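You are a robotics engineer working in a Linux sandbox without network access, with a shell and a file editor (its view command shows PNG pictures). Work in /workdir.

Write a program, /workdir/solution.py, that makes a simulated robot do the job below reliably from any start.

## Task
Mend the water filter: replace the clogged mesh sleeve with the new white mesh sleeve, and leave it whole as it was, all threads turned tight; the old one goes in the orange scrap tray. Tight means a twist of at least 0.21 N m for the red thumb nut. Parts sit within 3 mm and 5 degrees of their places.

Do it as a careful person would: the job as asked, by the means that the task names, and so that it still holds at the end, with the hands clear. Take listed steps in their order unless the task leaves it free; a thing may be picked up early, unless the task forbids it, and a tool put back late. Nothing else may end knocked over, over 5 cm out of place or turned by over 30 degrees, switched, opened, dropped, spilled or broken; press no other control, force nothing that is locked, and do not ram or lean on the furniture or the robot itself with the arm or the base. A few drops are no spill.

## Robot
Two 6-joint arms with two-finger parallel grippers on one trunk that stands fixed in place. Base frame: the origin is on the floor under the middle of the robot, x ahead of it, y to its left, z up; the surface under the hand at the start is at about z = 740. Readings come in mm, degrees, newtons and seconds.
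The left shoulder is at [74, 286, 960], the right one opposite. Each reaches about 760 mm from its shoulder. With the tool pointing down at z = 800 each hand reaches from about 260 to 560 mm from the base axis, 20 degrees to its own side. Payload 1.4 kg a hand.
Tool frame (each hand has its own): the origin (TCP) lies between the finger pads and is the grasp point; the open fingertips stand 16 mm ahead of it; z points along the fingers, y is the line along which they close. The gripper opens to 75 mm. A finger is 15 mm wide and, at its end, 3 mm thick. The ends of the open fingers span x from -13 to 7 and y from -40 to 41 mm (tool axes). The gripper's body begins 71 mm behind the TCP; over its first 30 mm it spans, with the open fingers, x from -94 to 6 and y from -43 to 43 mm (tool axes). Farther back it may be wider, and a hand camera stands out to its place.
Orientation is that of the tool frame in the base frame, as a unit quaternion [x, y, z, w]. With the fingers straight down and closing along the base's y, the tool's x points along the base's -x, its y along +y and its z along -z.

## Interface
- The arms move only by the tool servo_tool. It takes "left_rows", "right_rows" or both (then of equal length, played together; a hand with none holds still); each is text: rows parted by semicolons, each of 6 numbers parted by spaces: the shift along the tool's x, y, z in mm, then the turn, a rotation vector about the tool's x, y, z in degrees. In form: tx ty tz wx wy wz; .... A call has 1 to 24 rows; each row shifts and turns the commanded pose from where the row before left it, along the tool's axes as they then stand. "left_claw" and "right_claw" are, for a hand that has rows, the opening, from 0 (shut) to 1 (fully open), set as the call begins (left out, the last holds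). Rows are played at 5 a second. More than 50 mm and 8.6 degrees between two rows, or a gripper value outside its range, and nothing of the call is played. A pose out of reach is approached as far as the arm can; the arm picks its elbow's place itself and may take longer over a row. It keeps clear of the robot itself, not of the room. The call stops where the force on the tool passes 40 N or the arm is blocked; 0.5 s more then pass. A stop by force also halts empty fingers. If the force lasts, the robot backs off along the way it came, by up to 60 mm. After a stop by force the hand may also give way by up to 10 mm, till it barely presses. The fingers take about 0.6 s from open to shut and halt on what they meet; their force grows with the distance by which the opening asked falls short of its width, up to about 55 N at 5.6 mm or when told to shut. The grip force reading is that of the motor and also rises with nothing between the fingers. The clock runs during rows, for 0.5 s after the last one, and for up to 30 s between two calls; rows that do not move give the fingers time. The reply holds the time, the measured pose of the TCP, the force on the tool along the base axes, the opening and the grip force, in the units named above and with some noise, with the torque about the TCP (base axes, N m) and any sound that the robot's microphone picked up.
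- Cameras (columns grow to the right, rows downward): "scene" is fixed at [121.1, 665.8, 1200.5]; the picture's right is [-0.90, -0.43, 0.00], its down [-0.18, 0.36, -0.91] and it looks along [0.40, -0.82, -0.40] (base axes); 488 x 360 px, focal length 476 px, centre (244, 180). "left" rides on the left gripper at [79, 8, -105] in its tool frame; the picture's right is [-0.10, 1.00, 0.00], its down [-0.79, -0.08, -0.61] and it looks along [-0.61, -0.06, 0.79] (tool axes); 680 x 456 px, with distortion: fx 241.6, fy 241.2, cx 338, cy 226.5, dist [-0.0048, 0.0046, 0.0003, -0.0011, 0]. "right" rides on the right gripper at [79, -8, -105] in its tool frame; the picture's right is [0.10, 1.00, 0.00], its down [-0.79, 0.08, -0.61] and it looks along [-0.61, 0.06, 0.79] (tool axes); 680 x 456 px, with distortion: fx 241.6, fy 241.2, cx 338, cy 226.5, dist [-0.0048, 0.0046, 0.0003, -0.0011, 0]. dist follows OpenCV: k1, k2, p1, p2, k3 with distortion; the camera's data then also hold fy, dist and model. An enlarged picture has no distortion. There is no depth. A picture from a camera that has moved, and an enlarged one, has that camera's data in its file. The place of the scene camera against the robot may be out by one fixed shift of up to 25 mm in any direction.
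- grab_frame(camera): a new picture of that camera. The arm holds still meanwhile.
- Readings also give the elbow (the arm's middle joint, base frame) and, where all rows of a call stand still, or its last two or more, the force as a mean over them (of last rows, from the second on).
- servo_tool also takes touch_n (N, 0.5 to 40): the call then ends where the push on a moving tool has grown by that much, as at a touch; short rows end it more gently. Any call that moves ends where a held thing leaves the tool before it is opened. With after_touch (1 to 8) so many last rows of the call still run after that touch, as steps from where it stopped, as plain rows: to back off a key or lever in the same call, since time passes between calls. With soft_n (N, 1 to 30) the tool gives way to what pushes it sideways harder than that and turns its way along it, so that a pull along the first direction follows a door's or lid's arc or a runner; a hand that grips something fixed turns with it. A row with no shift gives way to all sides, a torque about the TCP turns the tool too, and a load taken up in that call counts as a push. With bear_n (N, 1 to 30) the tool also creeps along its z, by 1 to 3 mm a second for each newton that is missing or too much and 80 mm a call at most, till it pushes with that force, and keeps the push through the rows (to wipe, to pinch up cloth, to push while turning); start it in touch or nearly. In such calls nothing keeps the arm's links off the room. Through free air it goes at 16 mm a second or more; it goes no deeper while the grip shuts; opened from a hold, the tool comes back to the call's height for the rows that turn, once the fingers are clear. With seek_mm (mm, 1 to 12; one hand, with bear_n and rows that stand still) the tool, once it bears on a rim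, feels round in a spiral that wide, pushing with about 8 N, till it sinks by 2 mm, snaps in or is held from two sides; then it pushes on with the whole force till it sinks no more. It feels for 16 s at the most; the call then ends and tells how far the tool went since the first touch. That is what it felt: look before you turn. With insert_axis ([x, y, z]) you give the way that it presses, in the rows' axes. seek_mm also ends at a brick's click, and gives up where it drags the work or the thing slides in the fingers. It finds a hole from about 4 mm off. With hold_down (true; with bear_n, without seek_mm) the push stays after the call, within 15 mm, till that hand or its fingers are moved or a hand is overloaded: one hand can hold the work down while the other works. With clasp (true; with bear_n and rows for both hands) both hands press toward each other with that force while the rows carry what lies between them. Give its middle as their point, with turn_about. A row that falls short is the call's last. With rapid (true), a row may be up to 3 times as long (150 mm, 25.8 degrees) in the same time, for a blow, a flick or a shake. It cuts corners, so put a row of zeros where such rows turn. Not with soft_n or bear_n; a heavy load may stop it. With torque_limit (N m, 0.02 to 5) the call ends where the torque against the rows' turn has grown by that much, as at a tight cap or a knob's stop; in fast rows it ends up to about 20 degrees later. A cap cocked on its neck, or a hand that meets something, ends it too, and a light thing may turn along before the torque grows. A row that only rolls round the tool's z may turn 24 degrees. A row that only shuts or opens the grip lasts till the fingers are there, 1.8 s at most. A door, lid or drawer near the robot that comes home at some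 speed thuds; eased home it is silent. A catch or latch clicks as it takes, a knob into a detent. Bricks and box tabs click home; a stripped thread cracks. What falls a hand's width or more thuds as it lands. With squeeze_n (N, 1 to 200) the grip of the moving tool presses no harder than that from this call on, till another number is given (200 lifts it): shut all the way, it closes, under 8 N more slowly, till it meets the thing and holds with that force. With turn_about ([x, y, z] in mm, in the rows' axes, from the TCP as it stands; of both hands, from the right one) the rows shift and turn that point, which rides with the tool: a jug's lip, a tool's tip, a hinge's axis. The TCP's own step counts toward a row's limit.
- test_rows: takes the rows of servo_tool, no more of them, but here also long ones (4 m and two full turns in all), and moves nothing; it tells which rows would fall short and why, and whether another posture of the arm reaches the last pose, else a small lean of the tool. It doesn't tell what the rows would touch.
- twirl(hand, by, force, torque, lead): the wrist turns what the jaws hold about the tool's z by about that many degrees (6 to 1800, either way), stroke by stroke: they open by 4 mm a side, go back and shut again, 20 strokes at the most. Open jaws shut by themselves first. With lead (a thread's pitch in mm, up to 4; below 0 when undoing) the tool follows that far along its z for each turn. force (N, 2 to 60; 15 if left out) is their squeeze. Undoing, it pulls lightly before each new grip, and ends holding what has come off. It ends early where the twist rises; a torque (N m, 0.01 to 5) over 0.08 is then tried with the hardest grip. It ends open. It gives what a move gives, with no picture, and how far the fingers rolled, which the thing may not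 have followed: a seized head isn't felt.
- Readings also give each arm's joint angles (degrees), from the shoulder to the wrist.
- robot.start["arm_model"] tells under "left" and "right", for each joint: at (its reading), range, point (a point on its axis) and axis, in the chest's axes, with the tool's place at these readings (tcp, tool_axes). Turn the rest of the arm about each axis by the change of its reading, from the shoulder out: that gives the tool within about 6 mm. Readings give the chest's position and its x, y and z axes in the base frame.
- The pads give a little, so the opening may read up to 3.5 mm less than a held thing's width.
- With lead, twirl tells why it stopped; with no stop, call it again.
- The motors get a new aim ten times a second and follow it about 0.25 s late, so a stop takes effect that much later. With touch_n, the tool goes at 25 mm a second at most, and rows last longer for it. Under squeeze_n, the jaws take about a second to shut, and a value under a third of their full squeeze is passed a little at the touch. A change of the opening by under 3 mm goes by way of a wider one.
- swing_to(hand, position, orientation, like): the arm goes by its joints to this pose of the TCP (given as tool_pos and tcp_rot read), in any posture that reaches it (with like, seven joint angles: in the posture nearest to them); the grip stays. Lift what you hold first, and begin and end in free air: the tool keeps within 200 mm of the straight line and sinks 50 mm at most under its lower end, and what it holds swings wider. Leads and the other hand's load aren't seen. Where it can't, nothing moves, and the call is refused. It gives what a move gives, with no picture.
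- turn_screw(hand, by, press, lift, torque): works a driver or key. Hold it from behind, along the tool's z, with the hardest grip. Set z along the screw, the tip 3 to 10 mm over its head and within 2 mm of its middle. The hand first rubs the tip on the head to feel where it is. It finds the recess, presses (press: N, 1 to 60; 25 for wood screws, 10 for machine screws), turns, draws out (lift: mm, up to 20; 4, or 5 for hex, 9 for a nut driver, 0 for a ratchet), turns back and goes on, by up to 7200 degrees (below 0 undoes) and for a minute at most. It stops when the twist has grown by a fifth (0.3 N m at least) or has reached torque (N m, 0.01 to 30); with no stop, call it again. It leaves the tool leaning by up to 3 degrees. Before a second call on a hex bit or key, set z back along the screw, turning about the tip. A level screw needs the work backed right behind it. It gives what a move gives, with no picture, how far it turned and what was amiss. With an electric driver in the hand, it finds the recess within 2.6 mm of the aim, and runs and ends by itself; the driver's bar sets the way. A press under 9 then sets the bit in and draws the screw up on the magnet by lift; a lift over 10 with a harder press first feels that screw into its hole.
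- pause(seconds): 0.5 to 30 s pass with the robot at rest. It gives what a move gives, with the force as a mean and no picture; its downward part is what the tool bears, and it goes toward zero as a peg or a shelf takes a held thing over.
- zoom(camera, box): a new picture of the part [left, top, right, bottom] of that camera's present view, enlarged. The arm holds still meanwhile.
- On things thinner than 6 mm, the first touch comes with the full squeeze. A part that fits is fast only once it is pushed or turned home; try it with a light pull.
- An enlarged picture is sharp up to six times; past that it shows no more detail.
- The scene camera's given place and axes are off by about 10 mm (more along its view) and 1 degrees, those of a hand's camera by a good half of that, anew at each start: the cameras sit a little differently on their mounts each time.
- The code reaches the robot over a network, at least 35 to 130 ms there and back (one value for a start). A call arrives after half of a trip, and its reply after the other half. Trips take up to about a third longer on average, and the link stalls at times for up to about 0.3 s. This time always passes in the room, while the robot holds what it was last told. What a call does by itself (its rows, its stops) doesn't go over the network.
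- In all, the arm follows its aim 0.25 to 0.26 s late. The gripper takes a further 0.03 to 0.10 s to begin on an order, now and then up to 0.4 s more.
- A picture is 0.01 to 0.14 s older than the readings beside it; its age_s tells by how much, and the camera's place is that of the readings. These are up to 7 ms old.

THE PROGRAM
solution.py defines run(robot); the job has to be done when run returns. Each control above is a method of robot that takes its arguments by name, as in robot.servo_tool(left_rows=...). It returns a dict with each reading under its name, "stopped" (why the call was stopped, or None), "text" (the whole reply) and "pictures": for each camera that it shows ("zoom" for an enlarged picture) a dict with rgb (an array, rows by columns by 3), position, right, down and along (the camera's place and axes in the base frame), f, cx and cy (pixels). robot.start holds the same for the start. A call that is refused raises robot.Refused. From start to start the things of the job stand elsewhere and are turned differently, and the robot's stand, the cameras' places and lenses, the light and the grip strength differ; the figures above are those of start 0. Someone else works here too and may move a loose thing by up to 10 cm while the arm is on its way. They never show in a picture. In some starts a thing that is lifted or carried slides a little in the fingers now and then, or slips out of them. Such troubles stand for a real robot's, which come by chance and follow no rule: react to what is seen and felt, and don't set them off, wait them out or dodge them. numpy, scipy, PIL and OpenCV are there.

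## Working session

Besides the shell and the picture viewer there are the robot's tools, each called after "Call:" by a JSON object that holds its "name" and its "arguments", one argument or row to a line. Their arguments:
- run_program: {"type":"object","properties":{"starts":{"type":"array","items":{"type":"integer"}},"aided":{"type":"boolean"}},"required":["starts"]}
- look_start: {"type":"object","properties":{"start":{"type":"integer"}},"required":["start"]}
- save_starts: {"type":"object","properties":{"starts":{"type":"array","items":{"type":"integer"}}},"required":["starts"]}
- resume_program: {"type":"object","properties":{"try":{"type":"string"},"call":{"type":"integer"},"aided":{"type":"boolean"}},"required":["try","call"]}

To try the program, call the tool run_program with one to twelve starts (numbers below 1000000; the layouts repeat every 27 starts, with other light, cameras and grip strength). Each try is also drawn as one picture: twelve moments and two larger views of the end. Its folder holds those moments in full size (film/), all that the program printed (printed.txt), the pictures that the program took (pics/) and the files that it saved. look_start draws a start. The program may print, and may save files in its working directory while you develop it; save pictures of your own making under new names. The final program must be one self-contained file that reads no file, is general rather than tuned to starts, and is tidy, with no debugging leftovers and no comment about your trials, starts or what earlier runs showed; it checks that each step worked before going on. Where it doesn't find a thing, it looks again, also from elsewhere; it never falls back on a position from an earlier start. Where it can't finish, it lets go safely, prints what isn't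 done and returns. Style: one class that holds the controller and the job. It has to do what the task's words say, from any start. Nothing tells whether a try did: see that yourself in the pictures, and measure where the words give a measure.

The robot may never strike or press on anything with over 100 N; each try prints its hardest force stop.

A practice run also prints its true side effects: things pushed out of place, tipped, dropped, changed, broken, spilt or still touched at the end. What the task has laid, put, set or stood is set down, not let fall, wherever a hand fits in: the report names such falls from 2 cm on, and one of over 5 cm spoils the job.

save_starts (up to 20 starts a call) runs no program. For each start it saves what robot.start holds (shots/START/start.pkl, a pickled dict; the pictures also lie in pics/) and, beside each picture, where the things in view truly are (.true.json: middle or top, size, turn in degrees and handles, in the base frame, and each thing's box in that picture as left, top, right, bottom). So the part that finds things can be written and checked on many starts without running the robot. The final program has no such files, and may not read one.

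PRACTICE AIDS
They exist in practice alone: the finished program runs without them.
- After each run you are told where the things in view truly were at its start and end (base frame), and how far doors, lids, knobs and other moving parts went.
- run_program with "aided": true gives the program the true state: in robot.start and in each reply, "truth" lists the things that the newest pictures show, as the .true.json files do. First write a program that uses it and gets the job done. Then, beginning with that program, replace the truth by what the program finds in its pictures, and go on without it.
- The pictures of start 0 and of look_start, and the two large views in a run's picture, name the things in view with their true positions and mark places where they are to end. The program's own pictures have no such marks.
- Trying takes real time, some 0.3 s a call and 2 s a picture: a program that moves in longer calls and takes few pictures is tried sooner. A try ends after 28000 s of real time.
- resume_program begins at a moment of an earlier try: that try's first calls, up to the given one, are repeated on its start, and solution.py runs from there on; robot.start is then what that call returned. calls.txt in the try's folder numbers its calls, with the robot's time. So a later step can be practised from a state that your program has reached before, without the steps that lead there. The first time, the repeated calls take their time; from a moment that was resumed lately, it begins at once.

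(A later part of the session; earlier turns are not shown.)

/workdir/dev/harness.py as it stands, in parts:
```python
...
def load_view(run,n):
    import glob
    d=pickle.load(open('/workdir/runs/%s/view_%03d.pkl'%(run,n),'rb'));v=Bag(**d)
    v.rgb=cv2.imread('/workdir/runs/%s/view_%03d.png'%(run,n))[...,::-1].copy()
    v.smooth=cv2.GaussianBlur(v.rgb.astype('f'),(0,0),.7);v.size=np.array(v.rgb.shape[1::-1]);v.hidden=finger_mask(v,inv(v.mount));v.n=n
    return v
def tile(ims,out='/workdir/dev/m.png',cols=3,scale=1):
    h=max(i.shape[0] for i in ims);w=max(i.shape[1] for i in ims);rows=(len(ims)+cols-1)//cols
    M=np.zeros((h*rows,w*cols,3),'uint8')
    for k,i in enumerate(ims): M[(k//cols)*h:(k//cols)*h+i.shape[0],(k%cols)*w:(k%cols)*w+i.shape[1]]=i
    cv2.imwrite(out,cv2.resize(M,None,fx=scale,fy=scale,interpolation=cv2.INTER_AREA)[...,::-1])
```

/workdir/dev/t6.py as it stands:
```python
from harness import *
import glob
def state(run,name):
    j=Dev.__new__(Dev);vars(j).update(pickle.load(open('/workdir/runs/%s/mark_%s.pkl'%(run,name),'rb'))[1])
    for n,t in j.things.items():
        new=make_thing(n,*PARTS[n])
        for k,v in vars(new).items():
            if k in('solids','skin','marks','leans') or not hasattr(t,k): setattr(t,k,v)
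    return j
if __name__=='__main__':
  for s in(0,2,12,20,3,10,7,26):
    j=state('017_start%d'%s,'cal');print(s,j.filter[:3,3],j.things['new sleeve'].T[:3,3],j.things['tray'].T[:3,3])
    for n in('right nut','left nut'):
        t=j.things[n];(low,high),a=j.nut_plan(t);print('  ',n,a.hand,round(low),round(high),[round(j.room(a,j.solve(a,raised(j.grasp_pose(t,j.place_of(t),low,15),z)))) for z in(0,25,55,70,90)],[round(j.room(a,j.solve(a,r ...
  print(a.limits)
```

Call:
{"name": "run_program", "arguments": {
  "starts": [6012,6013,6014,6015,6016,6017,6018,6019,6020,6021,6022,6023],
  "aided": true
}}

```text
start 6012: the program ran to its end; ended at 600 s after 397 calls; force stops 0; side effects: none; picture: runs/040_start6012/film.png
truly, at the start (base frame, mm): 
truly, at the end (base frame, mm): 
#87 set down right nut [ 270. -105.  749.] lean 0 head 0 bottom 0 tilt 15
#140 set down left nut [270. -30. 749.] lean 0 head -0 bottom 0 tilt 15
#161 set down cover [255.  60. 766.] lean 0 head 0 bottom 1 tilt 15
#185 set down strainer [240. 195. 762.] lean 0 head 0 bottom 0 tilt 15
#207 set down old sleeve [367. 205. 780.] lean 0 head 0 bottom 5 tilt 14
  #225 STOPPED stopped in row 7 (right hand): the held thing left the tool
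The new sleeve is not where it should be; looking for it.
Stopped: the new sleeve was not found.
Not done: put in the new sleeve, put in the strainer, put in the cover, tighten the left nut, tighten the right nut.

start 6013: the program ran to its end; ended at 741 s after 481 calls; force stops 0; side effects: none; picture: runs/040_start6013/film.png
truly, at the start (base frame, mm): 
truly, at the end (base frame, mm): 
#84 set down right nut [255. -30. 749.] lean 0 head 0 bottom 0 tilt 15
#140 set down left nut [255.  90. 749.] lean 0 head -0 bottom 0 tilt 15
#162 set down cover [ 360. -180.  766.] lean 0 head 0 bottom 1 tilt 15
#186 set down strainer [270.  30. 762.] lean 0 head 0 bottom 0 tilt 15
#208 set down old sleeve [382. 247. 780.] lean 0 head 0 bottom 5 tilt 14
#260 DROP in strainer [380.  13. 895.] lean 1 head 37 bottom 133
The strainer is not where it should be; looking for it.
#270   seen strainer [375. 240. 762.] lean 179 head 82 bottom -0 []
#270 pick strainer left tilt 37 yaw 422
#276   seen strainer [377. 244. 769.] lean 180 head -167 bottom 7 []
#281   seen strainer [384. 257. 753.] lean 90 head -31 bottom -9 []
#281 ERROR the strainer lies otherwise than it seemed
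#315   seen strainer [429. -37. 762.] lean 79 head -145 bottom 1 []
#315 ERROR the strainer is out of the hands' reach
#315 ERROR the strainer is out of the hands' reach
#381   seen strainer [409. 273. 762.] lean 82 head -33 bottom 1 []
#381 ERROR the strainer is out of the hands' reach
#381 ERROR the strainer is out of the hands' reach
#449   seen strainer [372. 242. 774.] lean 178 head 1 bottom 11 []
#449 pick strainer left tilt 37 yaw 401
#454   seen strainer [375. 245. 769.] lean 180 head 174 bottom 8 []
#457   seen strainer [376. 246. 764.] lean 178 head -153 bottom 1 []
#461 SLID strainer [-1.59  1.45 -4.04] 1.4
#467 SLID strainer [-9.03 -0.7  -2.29] 0.6
#468 set down strainer [256. 164. 767.] lean 106 head 89 bottom 0 tilt -37
The strainer is not where it should be; looking for it.
Stopped: the strainer is out of the hands' reach.
Not done: put in the strainer, put in the cover, tighten the left nut, tighten the right nut.

start 6014: the program ran to its end; ended at 1344 s after 764 calls; force stops 0; side effects: none; picture: runs/040_start6014/film.png
truly, at the start (base frame, mm): 
truly, at the end (base frame, mm): 
9.] lean 0 head -0 bottom 0 tilt 15
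#184 set down cover [345.  45. 766.] lean 0 head 0 bottom 1 tilt 15
#208 DROP strainer [ 309. -117.  818.] lean 39 head 121 bottom 51
The strainer is not where it should be; looking for it.
#223   seen strainer [ 306. -114.  761.] lean 80 head 122 bottom 0 []
#238 set down old sleeve [509. 264. 780.] lean 0 head 0 bottom 5 tilt 14
#271 pick strainer left tilt 28 yaw 302
#278   seen strainer [ 307. -115.  764.] lean 80 head 122 bottom 3 [([306.0, -110.0, 761.0], 80)]
#281   seen strainer [ 307. -114.  763.] lean 80 head 122 bottom 3 [([306.0, -110.0, 761.0], 80)]
#292 set down strainer [ 315. -150.  762.] lean 0 head -0 bottom 0 tilt -53
#363 wiggle cover 26.5 27.1
#363 blocked cover 27.1
#380 wiggle cover 26.9 27.2
#380 blocked cover 27.2
#399 wiggle cover 26.8 26.9
#399 blocked cover 26.9
#419 wiggle cover 26.9 27.2
#419 blocked cover 27.2
#439 wiggle cover 26.6 27.0
#439 blocked cover 27.0
#451 wiggle cover 27.0 27.2
#451 blocked cover 27.2
#459 set down cover [345.  45. 766.] lean 0 head 0 bottom 1 tilt 15
#581 DROP in right nut [491. -32. 890.] lean 1 head 28 bottom 141
  #582 heard: thud
The right nut is not where it should be; looking for it.
#592   seen right nut [ 518. -291.  749.] lean 179 head 109 bottom 0 []
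#592 pick right nut right tilt -37 yaw 249
#597   seen right nut [ 519. -292.  745.] lean 179 head -169 bottom -4 []
#603   seen right nut [ 519. -291.  745.] lean 179 head -167 bottom -4 []
#605 ERROR the right hand is held up on its way down
#616   seen right nut [ 519. -295.  745.] lean 177 head -35 bottom -4 []
#616 pick right nut right tilt 28 yaw 365
#621   seen right nut [ 520. -292.  747.] lean 179 head -153 bottom -2 []
#627   seen right nut [ 519. -292.  747.] lean 179 head -145 bottom -2 []
#636 set down right nut [360. -31. 757.] lean 115 head -60 bottom 0 tilt -38
#643   seen right nut [352. -29. 760.] lean 92 head -50 bottom 5 []
#643 pick right nut right tilt -37 yaw -50
#650   seen right nut [351. -30. 756.] lean 92 head -51 bottom 1 []
#653   seen right nut [350. -29. 756.] lean 92 head -51 bottom 1 []
#657 SLID right nut [ 4.   -1.25 -6.14] 1.5
#663 set down right nut [365. -38. 751.] lean 17 head 121 bottom 0 tilt 36
#670   seen right nut [361. -35. 748.] lean 0 head 0 bottom -0 []
#670 pick right nut right tilt 15 yaw 41
#676   seen right nut [363. -34. 748.] lean 0 head 0 bottom -1 []
#679   seen right nut [363. -35. 748.] lean 0 head 0 bottom -0 []
The filter is mended.
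#761 too long

start 6015: the program ran to its end; ended at 1157 s after 776 calls; force stops 0; side effects: none; picture: runs/040_start6015/film.png
truly, at the start (base frame, mm): 
truly, at the end (base frame, mm): 
#87 set down right nut [ 330. -135.  749.] lean 0 head -0 bottom 0 tilt 15
#140 set down left nut [255. 105. 749.] lean 0 head -0 bottom 0 tilt 15
#168 set down cover [300.  15. 766.] lean 0 head 0 bottom 1 tilt 15
#191 set down strainer [345. -60. 762.] lean 0 head 0 bottom 0 tilt 15
#209 DROP out old sleeve [448. -54. 844.] lean 0 head 82 bottom 68
The old sleeve is not where it should be; looking for it.
#235   seen old sleeve [541. -82. 765.] lean 75 head -133 bottom -6 [([452.0, -229.0, 776.0], 0), ([453.0, -48.0, 818.0], 37)]
#235 pick old sleeve right tilt 18 yaw 47
The old sleeve is not where it should be; looking for it.
#288   seen old sleeve [ 528. -124.  758.] lean 86 head -124 bottom -8 []
#288 pick old sleeve right tilt 18 yaw 56
The old sleeve is not where it should be; looking for it.
#356   seen old sleeve [ 536. -132.  753.] lean 87 head -124 bottom -12 []
#356 pick old sleeve right tilt 18 yaw 56
The old sleeve is not where it should be; looking for it.
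#424   seen old sleeve [ 538. -129.  756.] lean 87 head -124 bottom -8 []
#424 pick old sleeve right tilt 18 yaw 56
The old sleeve is not where it should be; looking for it.
#496   seen old sleeve [ 536. -131.  753.] lean 87 head -124 bottom -12 []
#496 pick old sleeve right tilt 18 yaw 56
The old sleeve is not where it should be; looking for it.
#562   seen old sleeve [ 535. -132.  753.] lean 87 head -125 bottom -12 []
#562 pick old sleeve right tilt 18 yaw 55
The old sleeve is not where it should be; looking for it.
#584 DROP in new sleeve [433. -62. 899.] lean 0 head -8 bottom 124
The new sleeve is not where it should be; looking for it.
#594   seen new sleeve [354. -42. 763.] lean 90 head -33 bottom 0 []
#609 review 3 calls [('strainer', array([344., -60.]), array([282., -63.]))]
#617 set down cover [300.  45. 766.] lean 0 head 0 bottom 1 tilt 15
#643 set down strainer [255. -75. 762.] lean 0 head 0 bottom 0 tilt 15
#650 pick new sleeve right tilt 28 yaw 327
#657   seen new sleeve [354. -40. 763.] lean 89 head 147 bottom 0 []
#660   seen new sleeve [354. -41. 764.] lean 89 head 147 bottom 0 []
#670 set down new sleeve [ 300. -225.  776.] lean 0 head 180 bottom 1 tilt -63
#762 too long
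#766 set down cover [330.  30. 766.] lean 0 head 0 bottom 1 tilt 24

start 6016: the program ran to its end; ended at 860 s after 755 calls; force stops 0; side effects: none; picture: runs/040_start6016/film.png
truly, at the start (base frame, mm): 
truly, at the end (base frame, mm): 
#95 set down right nut [390.   0. 749.] lean 0 head 0 bottom 0 tilt 22
#146 DROP out left nut [454. 145. 854.] lean 0 head 100 bottom 105
The left nut is not where it should be; looking for it.
#158   seen left nut [442. 144. 754.] lean 178 head -63 bottom 5 []
#167 DROP out cover [482.  70. 880.] lean 1 head -27 bottom 113
The cover is not where it should be; looking for it.
#268   seen cover [507. 121. 767.] lean 0 head 0 bottom 1 []
The filter is not where it should be; looking for it.
Stopped: the filter was not found.
Not done: take off the strainer, scrap the old sleeve, put in the new sleeve, put in the strainer, put in the cover, tighten the left nut, tighten the right nut.

start 6017: the program ran to its end; ended at 1207 s after 670 calls; force stops 0; side effects: none; picture: runs/040_start6017/film.png
truly, at the start (base frame, mm): 
truly, at the end (base frame, mm): 
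#83 DROP out right nut [ 459. -141.  861.] lean 1 head 120 bottom 112
The right nut is not where it should be; looking for it.
#93   seated right nut [ 1.5  0.2  4.8  1.  -0.2 -0. ]
  #102 STOPPED stopped in row 9 (right hand): the held thing left the tool
The right nut is not where it should be; looking for it.
#110   seated right nut [ 0.9  0.1  5.9  0.3 -0.1  0. ]
#138 set down right nut [ 330. -165.  749.] lean 0 head 0 bottom 0 tilt 15
#194 set down left nut [270.  75. 749.] lean 0 head -0 bottom 0 tilt 14
#216 set down cover [300. -30. 766.] lean 0 head 0 bottom 1 tilt 15
#240 DROP strainer [358. -97. 817.] lean 39 head -146 bottom 50
The strainer is not where it should be; looking for it.
#253   seen strainer [ 337. -112.  761.] lean 80 head -145 bottom 0 []
#268 set down old sleeve [428. 145. 780.] lean 0 head 0 bottom 5 tilt 14
#318 pick strainer right tilt 9 yaw 35
#324   seen strainer [ 340. -110.  759.] lean 80 head -145 bottom -2 []
#327   seen strainer [ 340. -110.  759.] lean 80 head -145 bottom -1 []
#336 set down strainer [ 300. -241.  767.] lean 34 head -90 bottom 0 tilt -37
#343   seen strainer [ 296. -262.  763.] lean 80 head -90 bottom 3 []
#343 pick strainer right tilt -37 yaw -90
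#350   seen strainer [ 296. -261.  760.] lean 79 head -90 bottom -1 []
#356   seen strainer [ 296. -262.  761.] lean 80 head -90 bottom -0 []
#366 set down strainer [270. 165. 762.] lean 0 head 0 bottom 0 tilt 42
The strainer is not where it should be; looking for it.
#440 DROP in cover [438. -76. 900.] lean 2 head -41 bottom 131
The cover is not where it should be; looking for it.
#458   seen cover [272. -82. 777.] lean 91 head 12 bottom 7 [('filter cover', [262.0, -43.0, 770.0], -81.0, 90)]
#458 pick cover left tilt -28 yaw 12
#462   seen cover [270. -80. 772.] lean 91 head 13 bottom 3 [('filter cover', [262.0, -43.0, 770.0], -81.0, 90)]
#465   seen cover [270. -80. 771.] lean 90 head 13 bottom 2 [('filter cover', [262.0, -43.0, 770.0], -81.0, 90)]
#475 set down cover [332.   2. 776.] lean 26 head -120 bottom 0 tilt 36
#482   seen cover [335.  12. 775.] lean 0 head -0 bottom 10 []
#482 pick cover left tilt 15 yaw -143
#487   seen cover [335.  11. 774.] lean 0 head -0 bottom 8 []
#490   seen cover [335.  11. 774.] lean 0 head -0 bottom 9 []
The filter is mended.

start 6018: the program ran to its end; ended at 1112 s after 588 calls; force stops 0; side effects: none; picture: runs/040_start6018/film.png
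truly, at the start (base frame, mm): 
truly, at the end (base frame, mm): 
#87 set down right nut [ 255. -120.  749.] lean 0 head 0 bottom 0 tilt 15
#141 set down left nut [255.  30. 749.] lean 0 head -0 bottom 0 tilt 15
#162 set down cover [285. 255. 766.] lean 0 head 0 bottom 1 tilt 15
#186 set down strainer [255. -45. 762.] lean 0 head 0 bottom 0 tilt 15
#209 set down old sleeve [399. 153. 780.] lean 0 head 0 bottom 5 tilt 14
#230 DROP in new sleeve [385. -48. 891.] lean 1 head 41 bottom 116
The new sleeve is not where it should be; looking for it.
#238   seated new sleeve [-0.8 -0.6 -0.2 -0.1  0.3  0. ]
#238 pick new sleeve right tilt 15 yaw 38
#361 DROP in left nut [386.  22. 892.] lean 1 head -21 bottom 143
  #362 heard: thud
The left nut is not where it should be; looking for it.
#371   seen left nut [307.   1. 748.] lean 0 head 0 bottom -1 []
#371 pick left nut left tilt 15 yaw -140
#377   seen left nut [308.   2. 749.] lean 0 head 0 bottom 0 []
#381   seen left nut [308.   2. 749.] lean 0 head 0 bottom 0 []
#457 DROP in right nut [ 381. -114.  884.] lean 1 head 43 bottom 136
The right nut is not where it should be; looking for it.
#490   seen right nut [ 244. -144.  748.] lean 179 head -147 bottom -1 []
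#490 pick right nut right tilt -37 yaw -87
#495   seen right nut [ 241. -143.  750.] lean 179 head -174 bottom 1 []
#500   seen right nut [ 240. -143.  750.] lean 179 head 171 bottom 1 []
#510 set down right nut [ 240. -133.  757.] lean 106 head 90 bottom 0 tilt 37
#519   seen right nut [ 230. -163.  749.] lean 0 head -0 bottom -0 []
#519 pick right nut right tilt 15 yaw 84
#525   seen right nut [ 231. -163.  748.] lean 0 head 0 bottom -1 []
#529   seen right nut [ 230. -163.  749.] lean 0 head 0 bottom -0 []
The filter is mended.

start 6019: the program ran to its end; ended at 721 s after 469 calls; force stops 0; side effects: none; picture: runs/040_start6019/film.png
truly, at the start (base frame, mm): 
truly, at the end (base frame, mm): 
#84 set down right nut [315.  45. 749.] lean 0 head 0 bottom 0 tilt 16
  #85 STOPPED stopped in row 13 (right hand): the held thing left the tool
The right nut is not where it should be; looking for it.
#96   seen right nut [313.  44. 748.] lean 0 head 0 bottom -1 []
#145 set down left nut [315. 135. 749.] lean 0 head -0 bottom 0 tilt 15
#166 set down cover [ 300. -135.  766.] lean 0 head 0 bottom 1 tilt 15
#189 set down strainer [255.  90. 762.] lean 0 head 0 bottom 0 tilt 15
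#211 set down old sleeve [346. 280. 780.] lean 0 head 0 bottom 5 tilt 14
#268 DROP in strainer [437.  68. 895.] lean 1 head -39 bottom 133
The strainer is not where it should be; looking for it.
#306   seen strainer [341. 277. 766.] lean 174 head 38 bottom 2 []
#306 pick strainer left tilt 37 yaw 398
#311   seen strainer [340. 279. 765.] lean 179 head 158 bottom 3 []
#315   seen strainer [340. 278. 763.] lean 177 head -154 bottom 0 []
#319 SLID strainer [-2.03  2.4  -2.57] 2.4
#323 SLID strainer [-9.02 -0.31 -2.13] 0.3
#324 set down strainer [494. 331. 767.] lean 106 head -90 bottom 0 tilt -37
The strainer is not where it should be; looking for it.
Stopped: the strainer was not found.
Not done: put in the strainer, put in the cover, tighten the left nut, tighten the right nut.

start 6020: the program ran to its end; ended at 1032 s after 533 calls; force stops 0; side effects: none; picture: runs/040_start6020/film.png
truly, at the start (base frame, mm): 
truly, at the end (base frame, mm): 
#87 set down right nut [ 255. -105.  749.] lean 0 head 0 bottom 0 tilt 14
#142 set down left nut [330. 105. 749.] lean 0 head -0 bottom 0 tilt 15
#166 set down cover [285.   0. 766.] lean 0 head -0 bottom 1 tilt 16
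#191 DROP strainer [ 419. -173.  818.] lean 39 head -160 bottom 51
The strainer is not where it should be; looking for it.
#203   seen strainer [ 437. -167.  760.] lean 0 head 0 bottom -2 []
#218 set down old sleeve [407. 215. 780.] lean 0 head 0 bottom 5 tilt 14
#251 pick strainer right tilt 15 yaw 19
#257   seen strainer [ 439. -167.  761.] lean 0 head 0 bottom -1 []
#260   seen strainer [ 439. -167.  761.] lean 0 head 0 bottom -1 []
#414 DROP in right nut [427. -75. 893.] lean 0 head 45 bottom 145
  #415 heard: thud
The right nut is not where it should be; looking for it.
#435   seen right nut [273. -82. 758.] lean 93 head -14 bottom 3 []
#435 pick right nut right tilt -28 yaw -14
#440   seen right nut [271. -83. 758.] lean 93 head -14 bottom 3 []
#443   seen right nut [272. -83. 759.] lean 92 head -14 bottom 4 []
#453 set down right nut [317. -47. 752.] lean 27 head 120 bottom 0 tilt 37
#460   seen right nut [318. -51. 750.] lean 0 head 0 bottom 1 []
#460 pick right nut right tilt 15 yaw 44
#466   seen right nut [320. -50. 749.] lean 0 head 0 bottom 0 []
#469   seen right nut [320. -50. 749.] lean 0 head 0 bottom 0 []
The filter is mended.

start 6021: the program ran to its end; ended at 778 s after 517 calls; force stops 0; side effects: none; picture: runs/040_start6021/film.png
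truly, at the start (base frame, mm): 
truly, at the end (base frame, mm): 
#95 set down right nut [ 330. -240.  749.] lean 0 head 0 bottom 0 tilt 15
#154 set down left nut [315.  30. 749.] lean 0 head 0 bottom 0 tilt 15
#175 set down cover [360. -60. 766.] lean 0 head 0 bottom 1 tilt 15
#197 set down strainer [ 405. -120.  762.] lean 0 head 0 bottom 0 tilt 15
#216 DROP out old sleeve [ 518. -112.  841.] lean 1 head 21 bottom 66
The old sleeve is not where it should be; looking for it.
#226   seated old sleeve [-2.7  0.2  1.6  0.  -0.1 -0. ]
#226 pick old sleeve left tilt 35 yaw -42
#246 set down old sleeve [504. 109. 780.] lean 0 head 0 bottom 5 tilt 35
#268 DROP in new sleeve [506. -97. 877.] lean 1 head 13 bottom 101
The new sleeve is not where it should be; looking for it.
#351   seen new sleeve [227. -77. 774.] lean 72 head 3 bottom 1 []
#351 pick new sleeve left tilt -28 yaw 3
The new sleeve is not where it should be; looking for it.
#380   seen new sleeve [ 230. -133.  774.] lean 73 head 3 bottom 1 [([505.0, -98.0, 815.0], 70)]
#380 pick new sleeve right tilt -28 yaw 3
The new sleeve is not where it should be; looking for it.
#409   seen new sleeve [227. -87. 773.] lean 73 head 3 bottom 0 []
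#409 pick new sleeve right tilt -28 yaw 3
The new sleeve is not where it should be; looking for it.
#438   seen new sleeve [228. -87. 774.] lean 73 head 3 bottom 1 []
#438 pick new sleeve right tilt -28 yaw 3
The new sleeve is not where it should be; looking for it.
#453   seen new sleeve [229. -89. 771.] lean 73 head 3 bottom -2 []
#453 pick new sleeve right tilt -18 yaw 3
The new sleeve is not where it should be; looking for it.
#507   seen new sleeve [ 228. -159.  777.] lean 71 head 3 bottom 4 []
#507 pick new sleeve right tilt -37 yaw 3
The new sleeve is not where it should be; looking for it.
Stopped: the new sleeve would not go where it belongs.
Not done: put in the new sleeve, put in the strainer, put in the cover, tighten the left nut, tighten the right nut.

start 6022: the program ran to its end; ended at 800 s after 718 calls; force stops 0; side effects: none; picture: runs/040_start6022/film.png
truly, at the start (base frame, mm): 
truly, at the end (base frame, mm): 
#85 set down right nut [315.  90. 749.] lean 0 head -0 bottom 0 tilt 14
#136 DROP out left nut [434.  93. 855.] lean 1 head 128 bottom 106
The left nut is not where it should be; looking for it.
#148   seen left nut [334.  99. 745.] lean 0 head 0 bottom -3 [([329.0, 112.0, 749.0], 0), ([302.0, 99.0, 749.0], 0)]
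#157 DROP out cover [447.  44. 880.] lean 1 head -6 bottom 114
The cover is not where it should be; looking for it.
#232   seen cover [514.  77. 770.] lean 0 head 0 bottom 4 [('filter cover', [441.0, 61.0, 822.0], -90.0, 0)]
The filter is not where it should be; looking for it.
Stopped: the filter was not found.
Not done: take off the strainer, scrap the old sleeve, put in the new sleeve, put in the strainer, put in the cover, tighten the left nut, tighten the right nut.

start 6023: the program ran to its end; ended at 1247 s after 704 calls; force stops 0; side effects: none; picture: runs/040_start6023/film.png
truly, at the start (base frame, mm): 
truly, at the end (base frame, mm): 
down cover [ 330. -105.  766.] lean 0 head 0 bottom 1 tilt 15
#202 DROP strainer [ 302. -288.  819.] lean 50 head 51 bottom 53
The strainer is not where it should be; looking for it.
#214   seen strainer [ 362. -205.  760.] lean 180 head 98 bottom -2 []
#229 set down old sleeve [448. 115. 780.] lean 0 head 0 bottom 5 tilt 35
#265 pick strainer right tilt 28 yaw 338
#271   seen strainer [ 364. -207.  760.] lean 180 head -66 bottom -1 []
#276   seen strainer [ 364. -207.  760.] lean 180 head -83 bottom -1 []
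#288 set down strainer [ 366. -340.  769.] lean 114 head 120 bottom 0 tilt -37
#297   seen strainer [ 382. -356.  761.] lean 79 head 128 bottom 1 []
#297 pick strainer right tilt 37 yaw 308
#303   seen strainer [ 385. -359.  758.] lean 80 head 128 bottom -2 []
#308   seen strainer [ 386. -358.  758.] lean 79 head 128 bottom -2 []
#319 set down strainer [330.  90. 762.] lean 0 head 180 bottom 0 tilt -44
#378 DROP in cover [ 484. -127.  910.] lean 1 head 41 bottom 143
The cover is not where it should be; looking for it.
#413   seen cover [ 308. -198.  772.] lean 89 head 23 bottom 1 []
#413 pick cover right tilt -28 yaw 23
#417   seen cover [ 306. -199.  773.] lean 91 head 23 bottom 2 []
#421   seen cover [ 306. -199.  773.] lean 91 head 23 bottom 2 []
#425 SLID cover [ 1.9   2.09 -7.41] 0.1
#429 SLID cover [-2.74 -1.64  7.1 ] 0.1
#430 set down cover [ 329. -115.  778.] lean 27 head -60 bottom 0 tilt 37
#437   seen cover [ 328. -120.  767.] lean 0 head 0 bottom 1 []
#437 pick cover right tilt 15 yaw -55
#443   seen cover [ 329. -119.  766.] lean 0 head 0 bottom -0 []
#447   seen cover [ 329. -119.  766.] lean 0 head 0 bottom 0 []
#573 pick right nut right tilt -37 yaw -90
#579   seen right nut [ 400. -215.  749.] lean 179 head 119 bottom 0 []
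#585   seen right nut [ 400. -215.  749.] lean 180 head 115 bottom 0 []
#595 set down right nut [358. -71. 757.] lean 106 head 120 bottom 0 tilt 37
#602   seen right nut [358. -79. 755.] lean 89 head 119 bottom -0 []
#602 pick right nut left tilt 37 yaw 299
#609   seen right nut [359. -83. 757.] lean 94 head 121 bottom 1 []
#613   seen right nut [359. -83. 756.] lean 94 head 121 bottom 0 []
#622 set down right nut [300.  89. 751.] lean 20 head 93 bottom 0 tilt -37
#629   seen right nut [300.  84. 748.] lean 0 head 0 bottom -1 []
#629 pick right nut right tilt 15 yaw 58
#636   seen right nut [302.  85. 749.] lean 0 head 0 bottom 1 []
#640   seen right nut [302.  84. 750.] lean 0 head 0 bottom 1 []
The filter is mended.
```

```bash
cd /workdir/dev; export OMP_NUM_THREADS=1; head -12 ../runs/040_start6023/printed.txt; b(){ echo == $1; awk -v a=$2 -v b=$3 '$1>=a&&$1<=b' ../runs/040_start$1/fits.txt | sed 's/new sl/new_sl/;s/old sl/old_sl/;s/t nut/t_nut/' | sort -k1,1n -k3,3r | awk '!s[$1]++' | cut -c1-100; }; b 6012 220 240; b 6013 261 270; b 6019 269 290; b 6016 168 190; b 6022 158 180;  b 6017 367 400
cat > zm4.py <<'E'
from t6 import *
import sys
ims=[]
for a in sys.argv[2:]:
    s,n=a.split(':');run=glob.glob('/workdir/runs/0[34][0-9]_start%s'%s)[-1].split('/')[-1];n=int(n)
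    while not os.path.exists('/workdir/runs/%s/view_%03d.pkl'%(run,n)): n+=1
    im=load_view(run,n).rgb.copy();cv2.putText(im,'%s %d'%(s,n),(5,25),0,.8,(255,255,0),2);ims.append(im)
tile(ims,cols=int(sys.argv[1]),scale=2.8/int(sys.argv[1]))
E
```

```text
#85 DROP out right nut [ 492. -183.  860.] lean 0 head -15 bottom 111
  #86 heard: thud
The right nut is not where it should be; looking for it.
#97   seen right nut [ 397. -215.  749.] lean 179 head -150 bottom 0 []
#155 set down left nut [300.  30. 749.] lean 0 head 0 bottom 0 tilt 15
#176 set down cover [ 330. -105.  766.] lean 0 head 0 bottom 1 tilt 15
#202 DROP strainer [ 302. -288.  819.] lean 50 head 51 bottom 53
The strainer is not where it should be; looking for it.
#214   seen strainer [ 362. -205.  760.] lean 180 head 98 bottom -2 []
#229 set down old sleeve [448. 115. 780.] lean 0 head 0 bottom 5 tilt 35
#265 pick strainer right tilt 28 yaw 338
#271   seen strainer [ 364. -207.  760.] lean 180 head -66 bottom -1 []
== 6012
220 new_sleeve 0.96 lean 0.4 d [ 0.3 -0.2 -1. ] at [ 364.6 -214.5  738.6] yaw 0.0
224 new_sleeve* 1.00 lean 2.6 d [0.4 0.5 1.7] at [ 363.8 -214.6  761.3] yaw 0.1
230 filter 0.86 lean 0.5 d [-3.6 -1.3 -2.3] at [387.5 -34.3 738. ] yaw 1.7
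231 new_sleeve 0.37 lean 1.2 d [-2.   0.3 -0.3] at [383.7 -36.6 774.4] yaw 1.7
235 filter 0.91 lean 0.5 d [-0.3 -0.7 -0.6] at [387.7 -34.6 737.4] yaw 1.7
236 new_sleeve 0.41 lean 3.7 d [3.6 2.7 4.3] at [391.6 -31.6 757.6] yaw 1.6
240 filter 0.91 lean 0.3 d [0.6 0.6 0.6] at [388.7 -33.7 737.9] yaw 1.7
== 6013
267 filter 0.94 lean 0.5 d [-1.6  0.2 -0.9] at [383.7  14.2 740.3] yaw 0.6
268 strainer 0.25 lean 2.1 d [-2.8  4.1 -2. ] at [378.3  18.2 809.6] yaw 0.6
269 strainer 0.73 lean 0.1 d [ 10.5  20.2 -16.1] at [374.5 240.2 723.9] yaw -0.0
270 strainer 0.66 lean 179.1 d [-0.1 -0.2  0.3] at [374.5 240.  783.9] yaw 180.0
== 6019
275 filter 0.89 lean 0.2 d [-1.1  0.7 -0.7] at [441.   64.7 740.1] yaw 0.9
276 strainer 0.27 lean 0.6 d [1.1 0.7 1.5] at [438.9  65.7 804.9] yaw 0.9
277 strainer 0.23 lean 62.6 d [4.5 1.9 2.7] at [ 520.  -307.5  759.9] yaw 146.2
278 strainer 0.17 lean 84.3 d [ 0.6 -3.3  5.6] at [ 413.8 -368.3  762.8] yaw 0.2
282 filter 0.94 lean 0.5 d [-2.3 -0.7 -0.1] at [439.  64. 740.] yaw 0.8
283 strainer 0.36 lean 0.3 d [0.9 0.9 0.4] at [439.8  65.3 814.4] yaw 0.8
284 strainer 0.18 lean 88.0 d [ 0.2 -6.   8.1] at [ 407.5 -374.   765.3] yaw -4.0
288 filter 0.93 lean 0.1 d [2.2 0.3 0.1] at [441.7  64.5 740.1] yaw 1.1
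289 strainer 0.28 lean 1.7 d [-2.8 -1.4 -3. ] at [440.8  63.2 813.6] yaw 1.1
290 strainer 0.20 lean 77.4 d [ 3.2 -1.8  5.4] at [ 512.1 -319.7  762.7] yaw 105.1
== 6016
174 filter 0.35 lean 0.1 d [ 0.1  0.1 -0. ] at [483.9  69.1 740.4] yaw 3.1
175 filter 0.33 lean 0.1 d [ 0.1  0.1 -0.1] at [483.9  69.1 740.4] yaw 3.1
176 cover 0.46 lean 72.5 d [ 7.7 -0.5 -0.4] at [426.2  43.5 768.9] yaw 3.0
177 cover 0.42 lean 72.9 d [-3.7  0.3 -1.5] at [422.5  43.7 767.4] yaw 3.0
178 cover 0.28 lean 91.8 d [ 0.4 18.8 -8.9] at [447.1  39.8 760.4] yaw -173.6
179 cover 0.17 lean 93.8 d [-13.4  -1.   -0.3] at [404.5 -63.  769. ] yaw -16.6
183 filter 0.34 lean 0.1 d [ 0.7  1.4 -0.5] at [484.5  70.4 739.9] yaw 3.4
184 filter 0.34 lean 0.2 d [ 0.6  1.4 -0.6] at [484.5  70.4 739.8] yaw 3.5
185 cover 0.28 lean 98.8 d [-17.1   8.   -3.9] at [487.3 102.9 765.4] yaw -149.2
186 cover 0.29 lean 96.4 d [-2.1  4.7 -0.6] at [481.9 159.8 768.7] yaw 77.1
187 cover 0.19 lean 83.8 d [-7.3 23.3 -5.9] at [ 593.2 -239.7  763.4] yaw -160.4
== 6022
164 filter 0.33 lean 0.5 d [-1.8 -0.6  0.3] at [445.7  42.  740. ] yaw -1.5
165 filter 0.30 lean 0.5 d [-1.8 -0.6  0.2] at [445.7  42.  740. ] yaw -1.4
166 cover 0.18 lean 92.6 d [ -9.8 -19.2 -11. ] at [ 597.7 -284.2  758.3] yaw 75.1
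167 cover 0.23 lean 82.3 d [ 10.6  12.9 -14.3] at [ 583.5 -287.2  755. ] yaw 131.5
168 cover 0.23 lean 74.3 d [  1.4   7.8 -13.4] at [ 563.  -396.3  755.9] yaw 102.3
169 cover 0.20 lean 85.3 d [13.2 -1.2 16. ] at [ 607.3 -408.3  785.3] yaw 73.2
173 filter 0.29 lean 0.2 d [0.7 0.2 1.3] at [448.2  42.8 741. ] yaw -1.4
174 filter 0.31 lean 0.2 d [0.8 0.2 1.3] at [448.2  42.8 741. ] yaw -1.4
175 cover 0.20 lean 86.6 d [-15.5   2.8 -18.4] at [ 582.1 -234.1  750.9] yaw -165.2
176 cover 0.21 lean 75.7 d [  5.6  23.9 -11.9] at [ 540.5 -284.2  757.4] yaw 167.0
177 cover 0.25 lean 73.9 d [ 10.6   9.8 -16.4] at [ 539.7 -289.3  752.9] yaw 31.8
178 cover 0.25 lean 109.1 d [-4.2 -4.7 -7.5] at [ 614.7 -281.6  761.8] yaw 47.7
== 6017
372 strainer 0.75 lean 0.4 d [-0.1  6.3 -5.7] at [270.  168.2 744.9] yaw 80.7
373 strainer 0.78 lean 0.4 d [-0.2  0.   4.7] at [270.  168.4 744.7] yaw 80.7
380 strainer 0.04 lean 0.0 d [-0.9 -4.5  5. ] at [269.4 163.9 749.7] yaw 80.7
381 strainer 0.06 lean 0.0 d [  3.4 -12.7  15.8] at [275.3 144.2 743. ] yaw 80.7
387 filter 0.90 lean 0.2 d [-1.5  3.1 -2.3] at [451.9 -67.4 738.6] yaw 4.4
388 strainer 0.00 lean 0.0 d [-0.  0.  0.] at [448.2 -64.  800.1] yaw 4.4
389 strainer 0.65 lean 0.3 d [4.8 1.2 0.1] at [310.8 231.2 740.1] yaw 0.0
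390 strainer 0.63 lean 0.2 d [-0.   0.  -0.1] at [310.9 231.2 739.9] yaw 0.0
394 strainer 0.68 lean 0.1 d [-3.6  2.4  7.9] at [309.5 229.  740.3] yaw 0.0
395 strainer 0.68 lean 0.3 d [-0.1  0.1  2.2] at [308.9 230.9 742.2] yaw 0.0
399 strainer 0.71 lean 0.3 d [ 1.3 -4.4 -6.5] at [308.1 231.3 742.9] yaw 0.0
400 strainer 0.70 lean 0.5 d [ 0.9 -2.4 -1.8] at [308.2 231.3 743. ] yaw 0.0
```

```bash
cd /workdir/dev; export OMP_NUM_THREADS=1; python3 zm4.py 4 6012:224 6012:229 6012:234 6012:250 6013:266 6013:268 6019:274 6019:283 6015:216 6015:217 6016:173 6016:174 6022:164 6021:275 6021:276 6021:351; grep -n "^22[3-6]\b" ../runs/040_start6012/calls.txt | cut -c1-200
```

```text
223:223 433.0 s servo_tool
224:224 433.1 s zoom
225:225 435.8 s servo_tool
226:226 436.6 s swing_to
```

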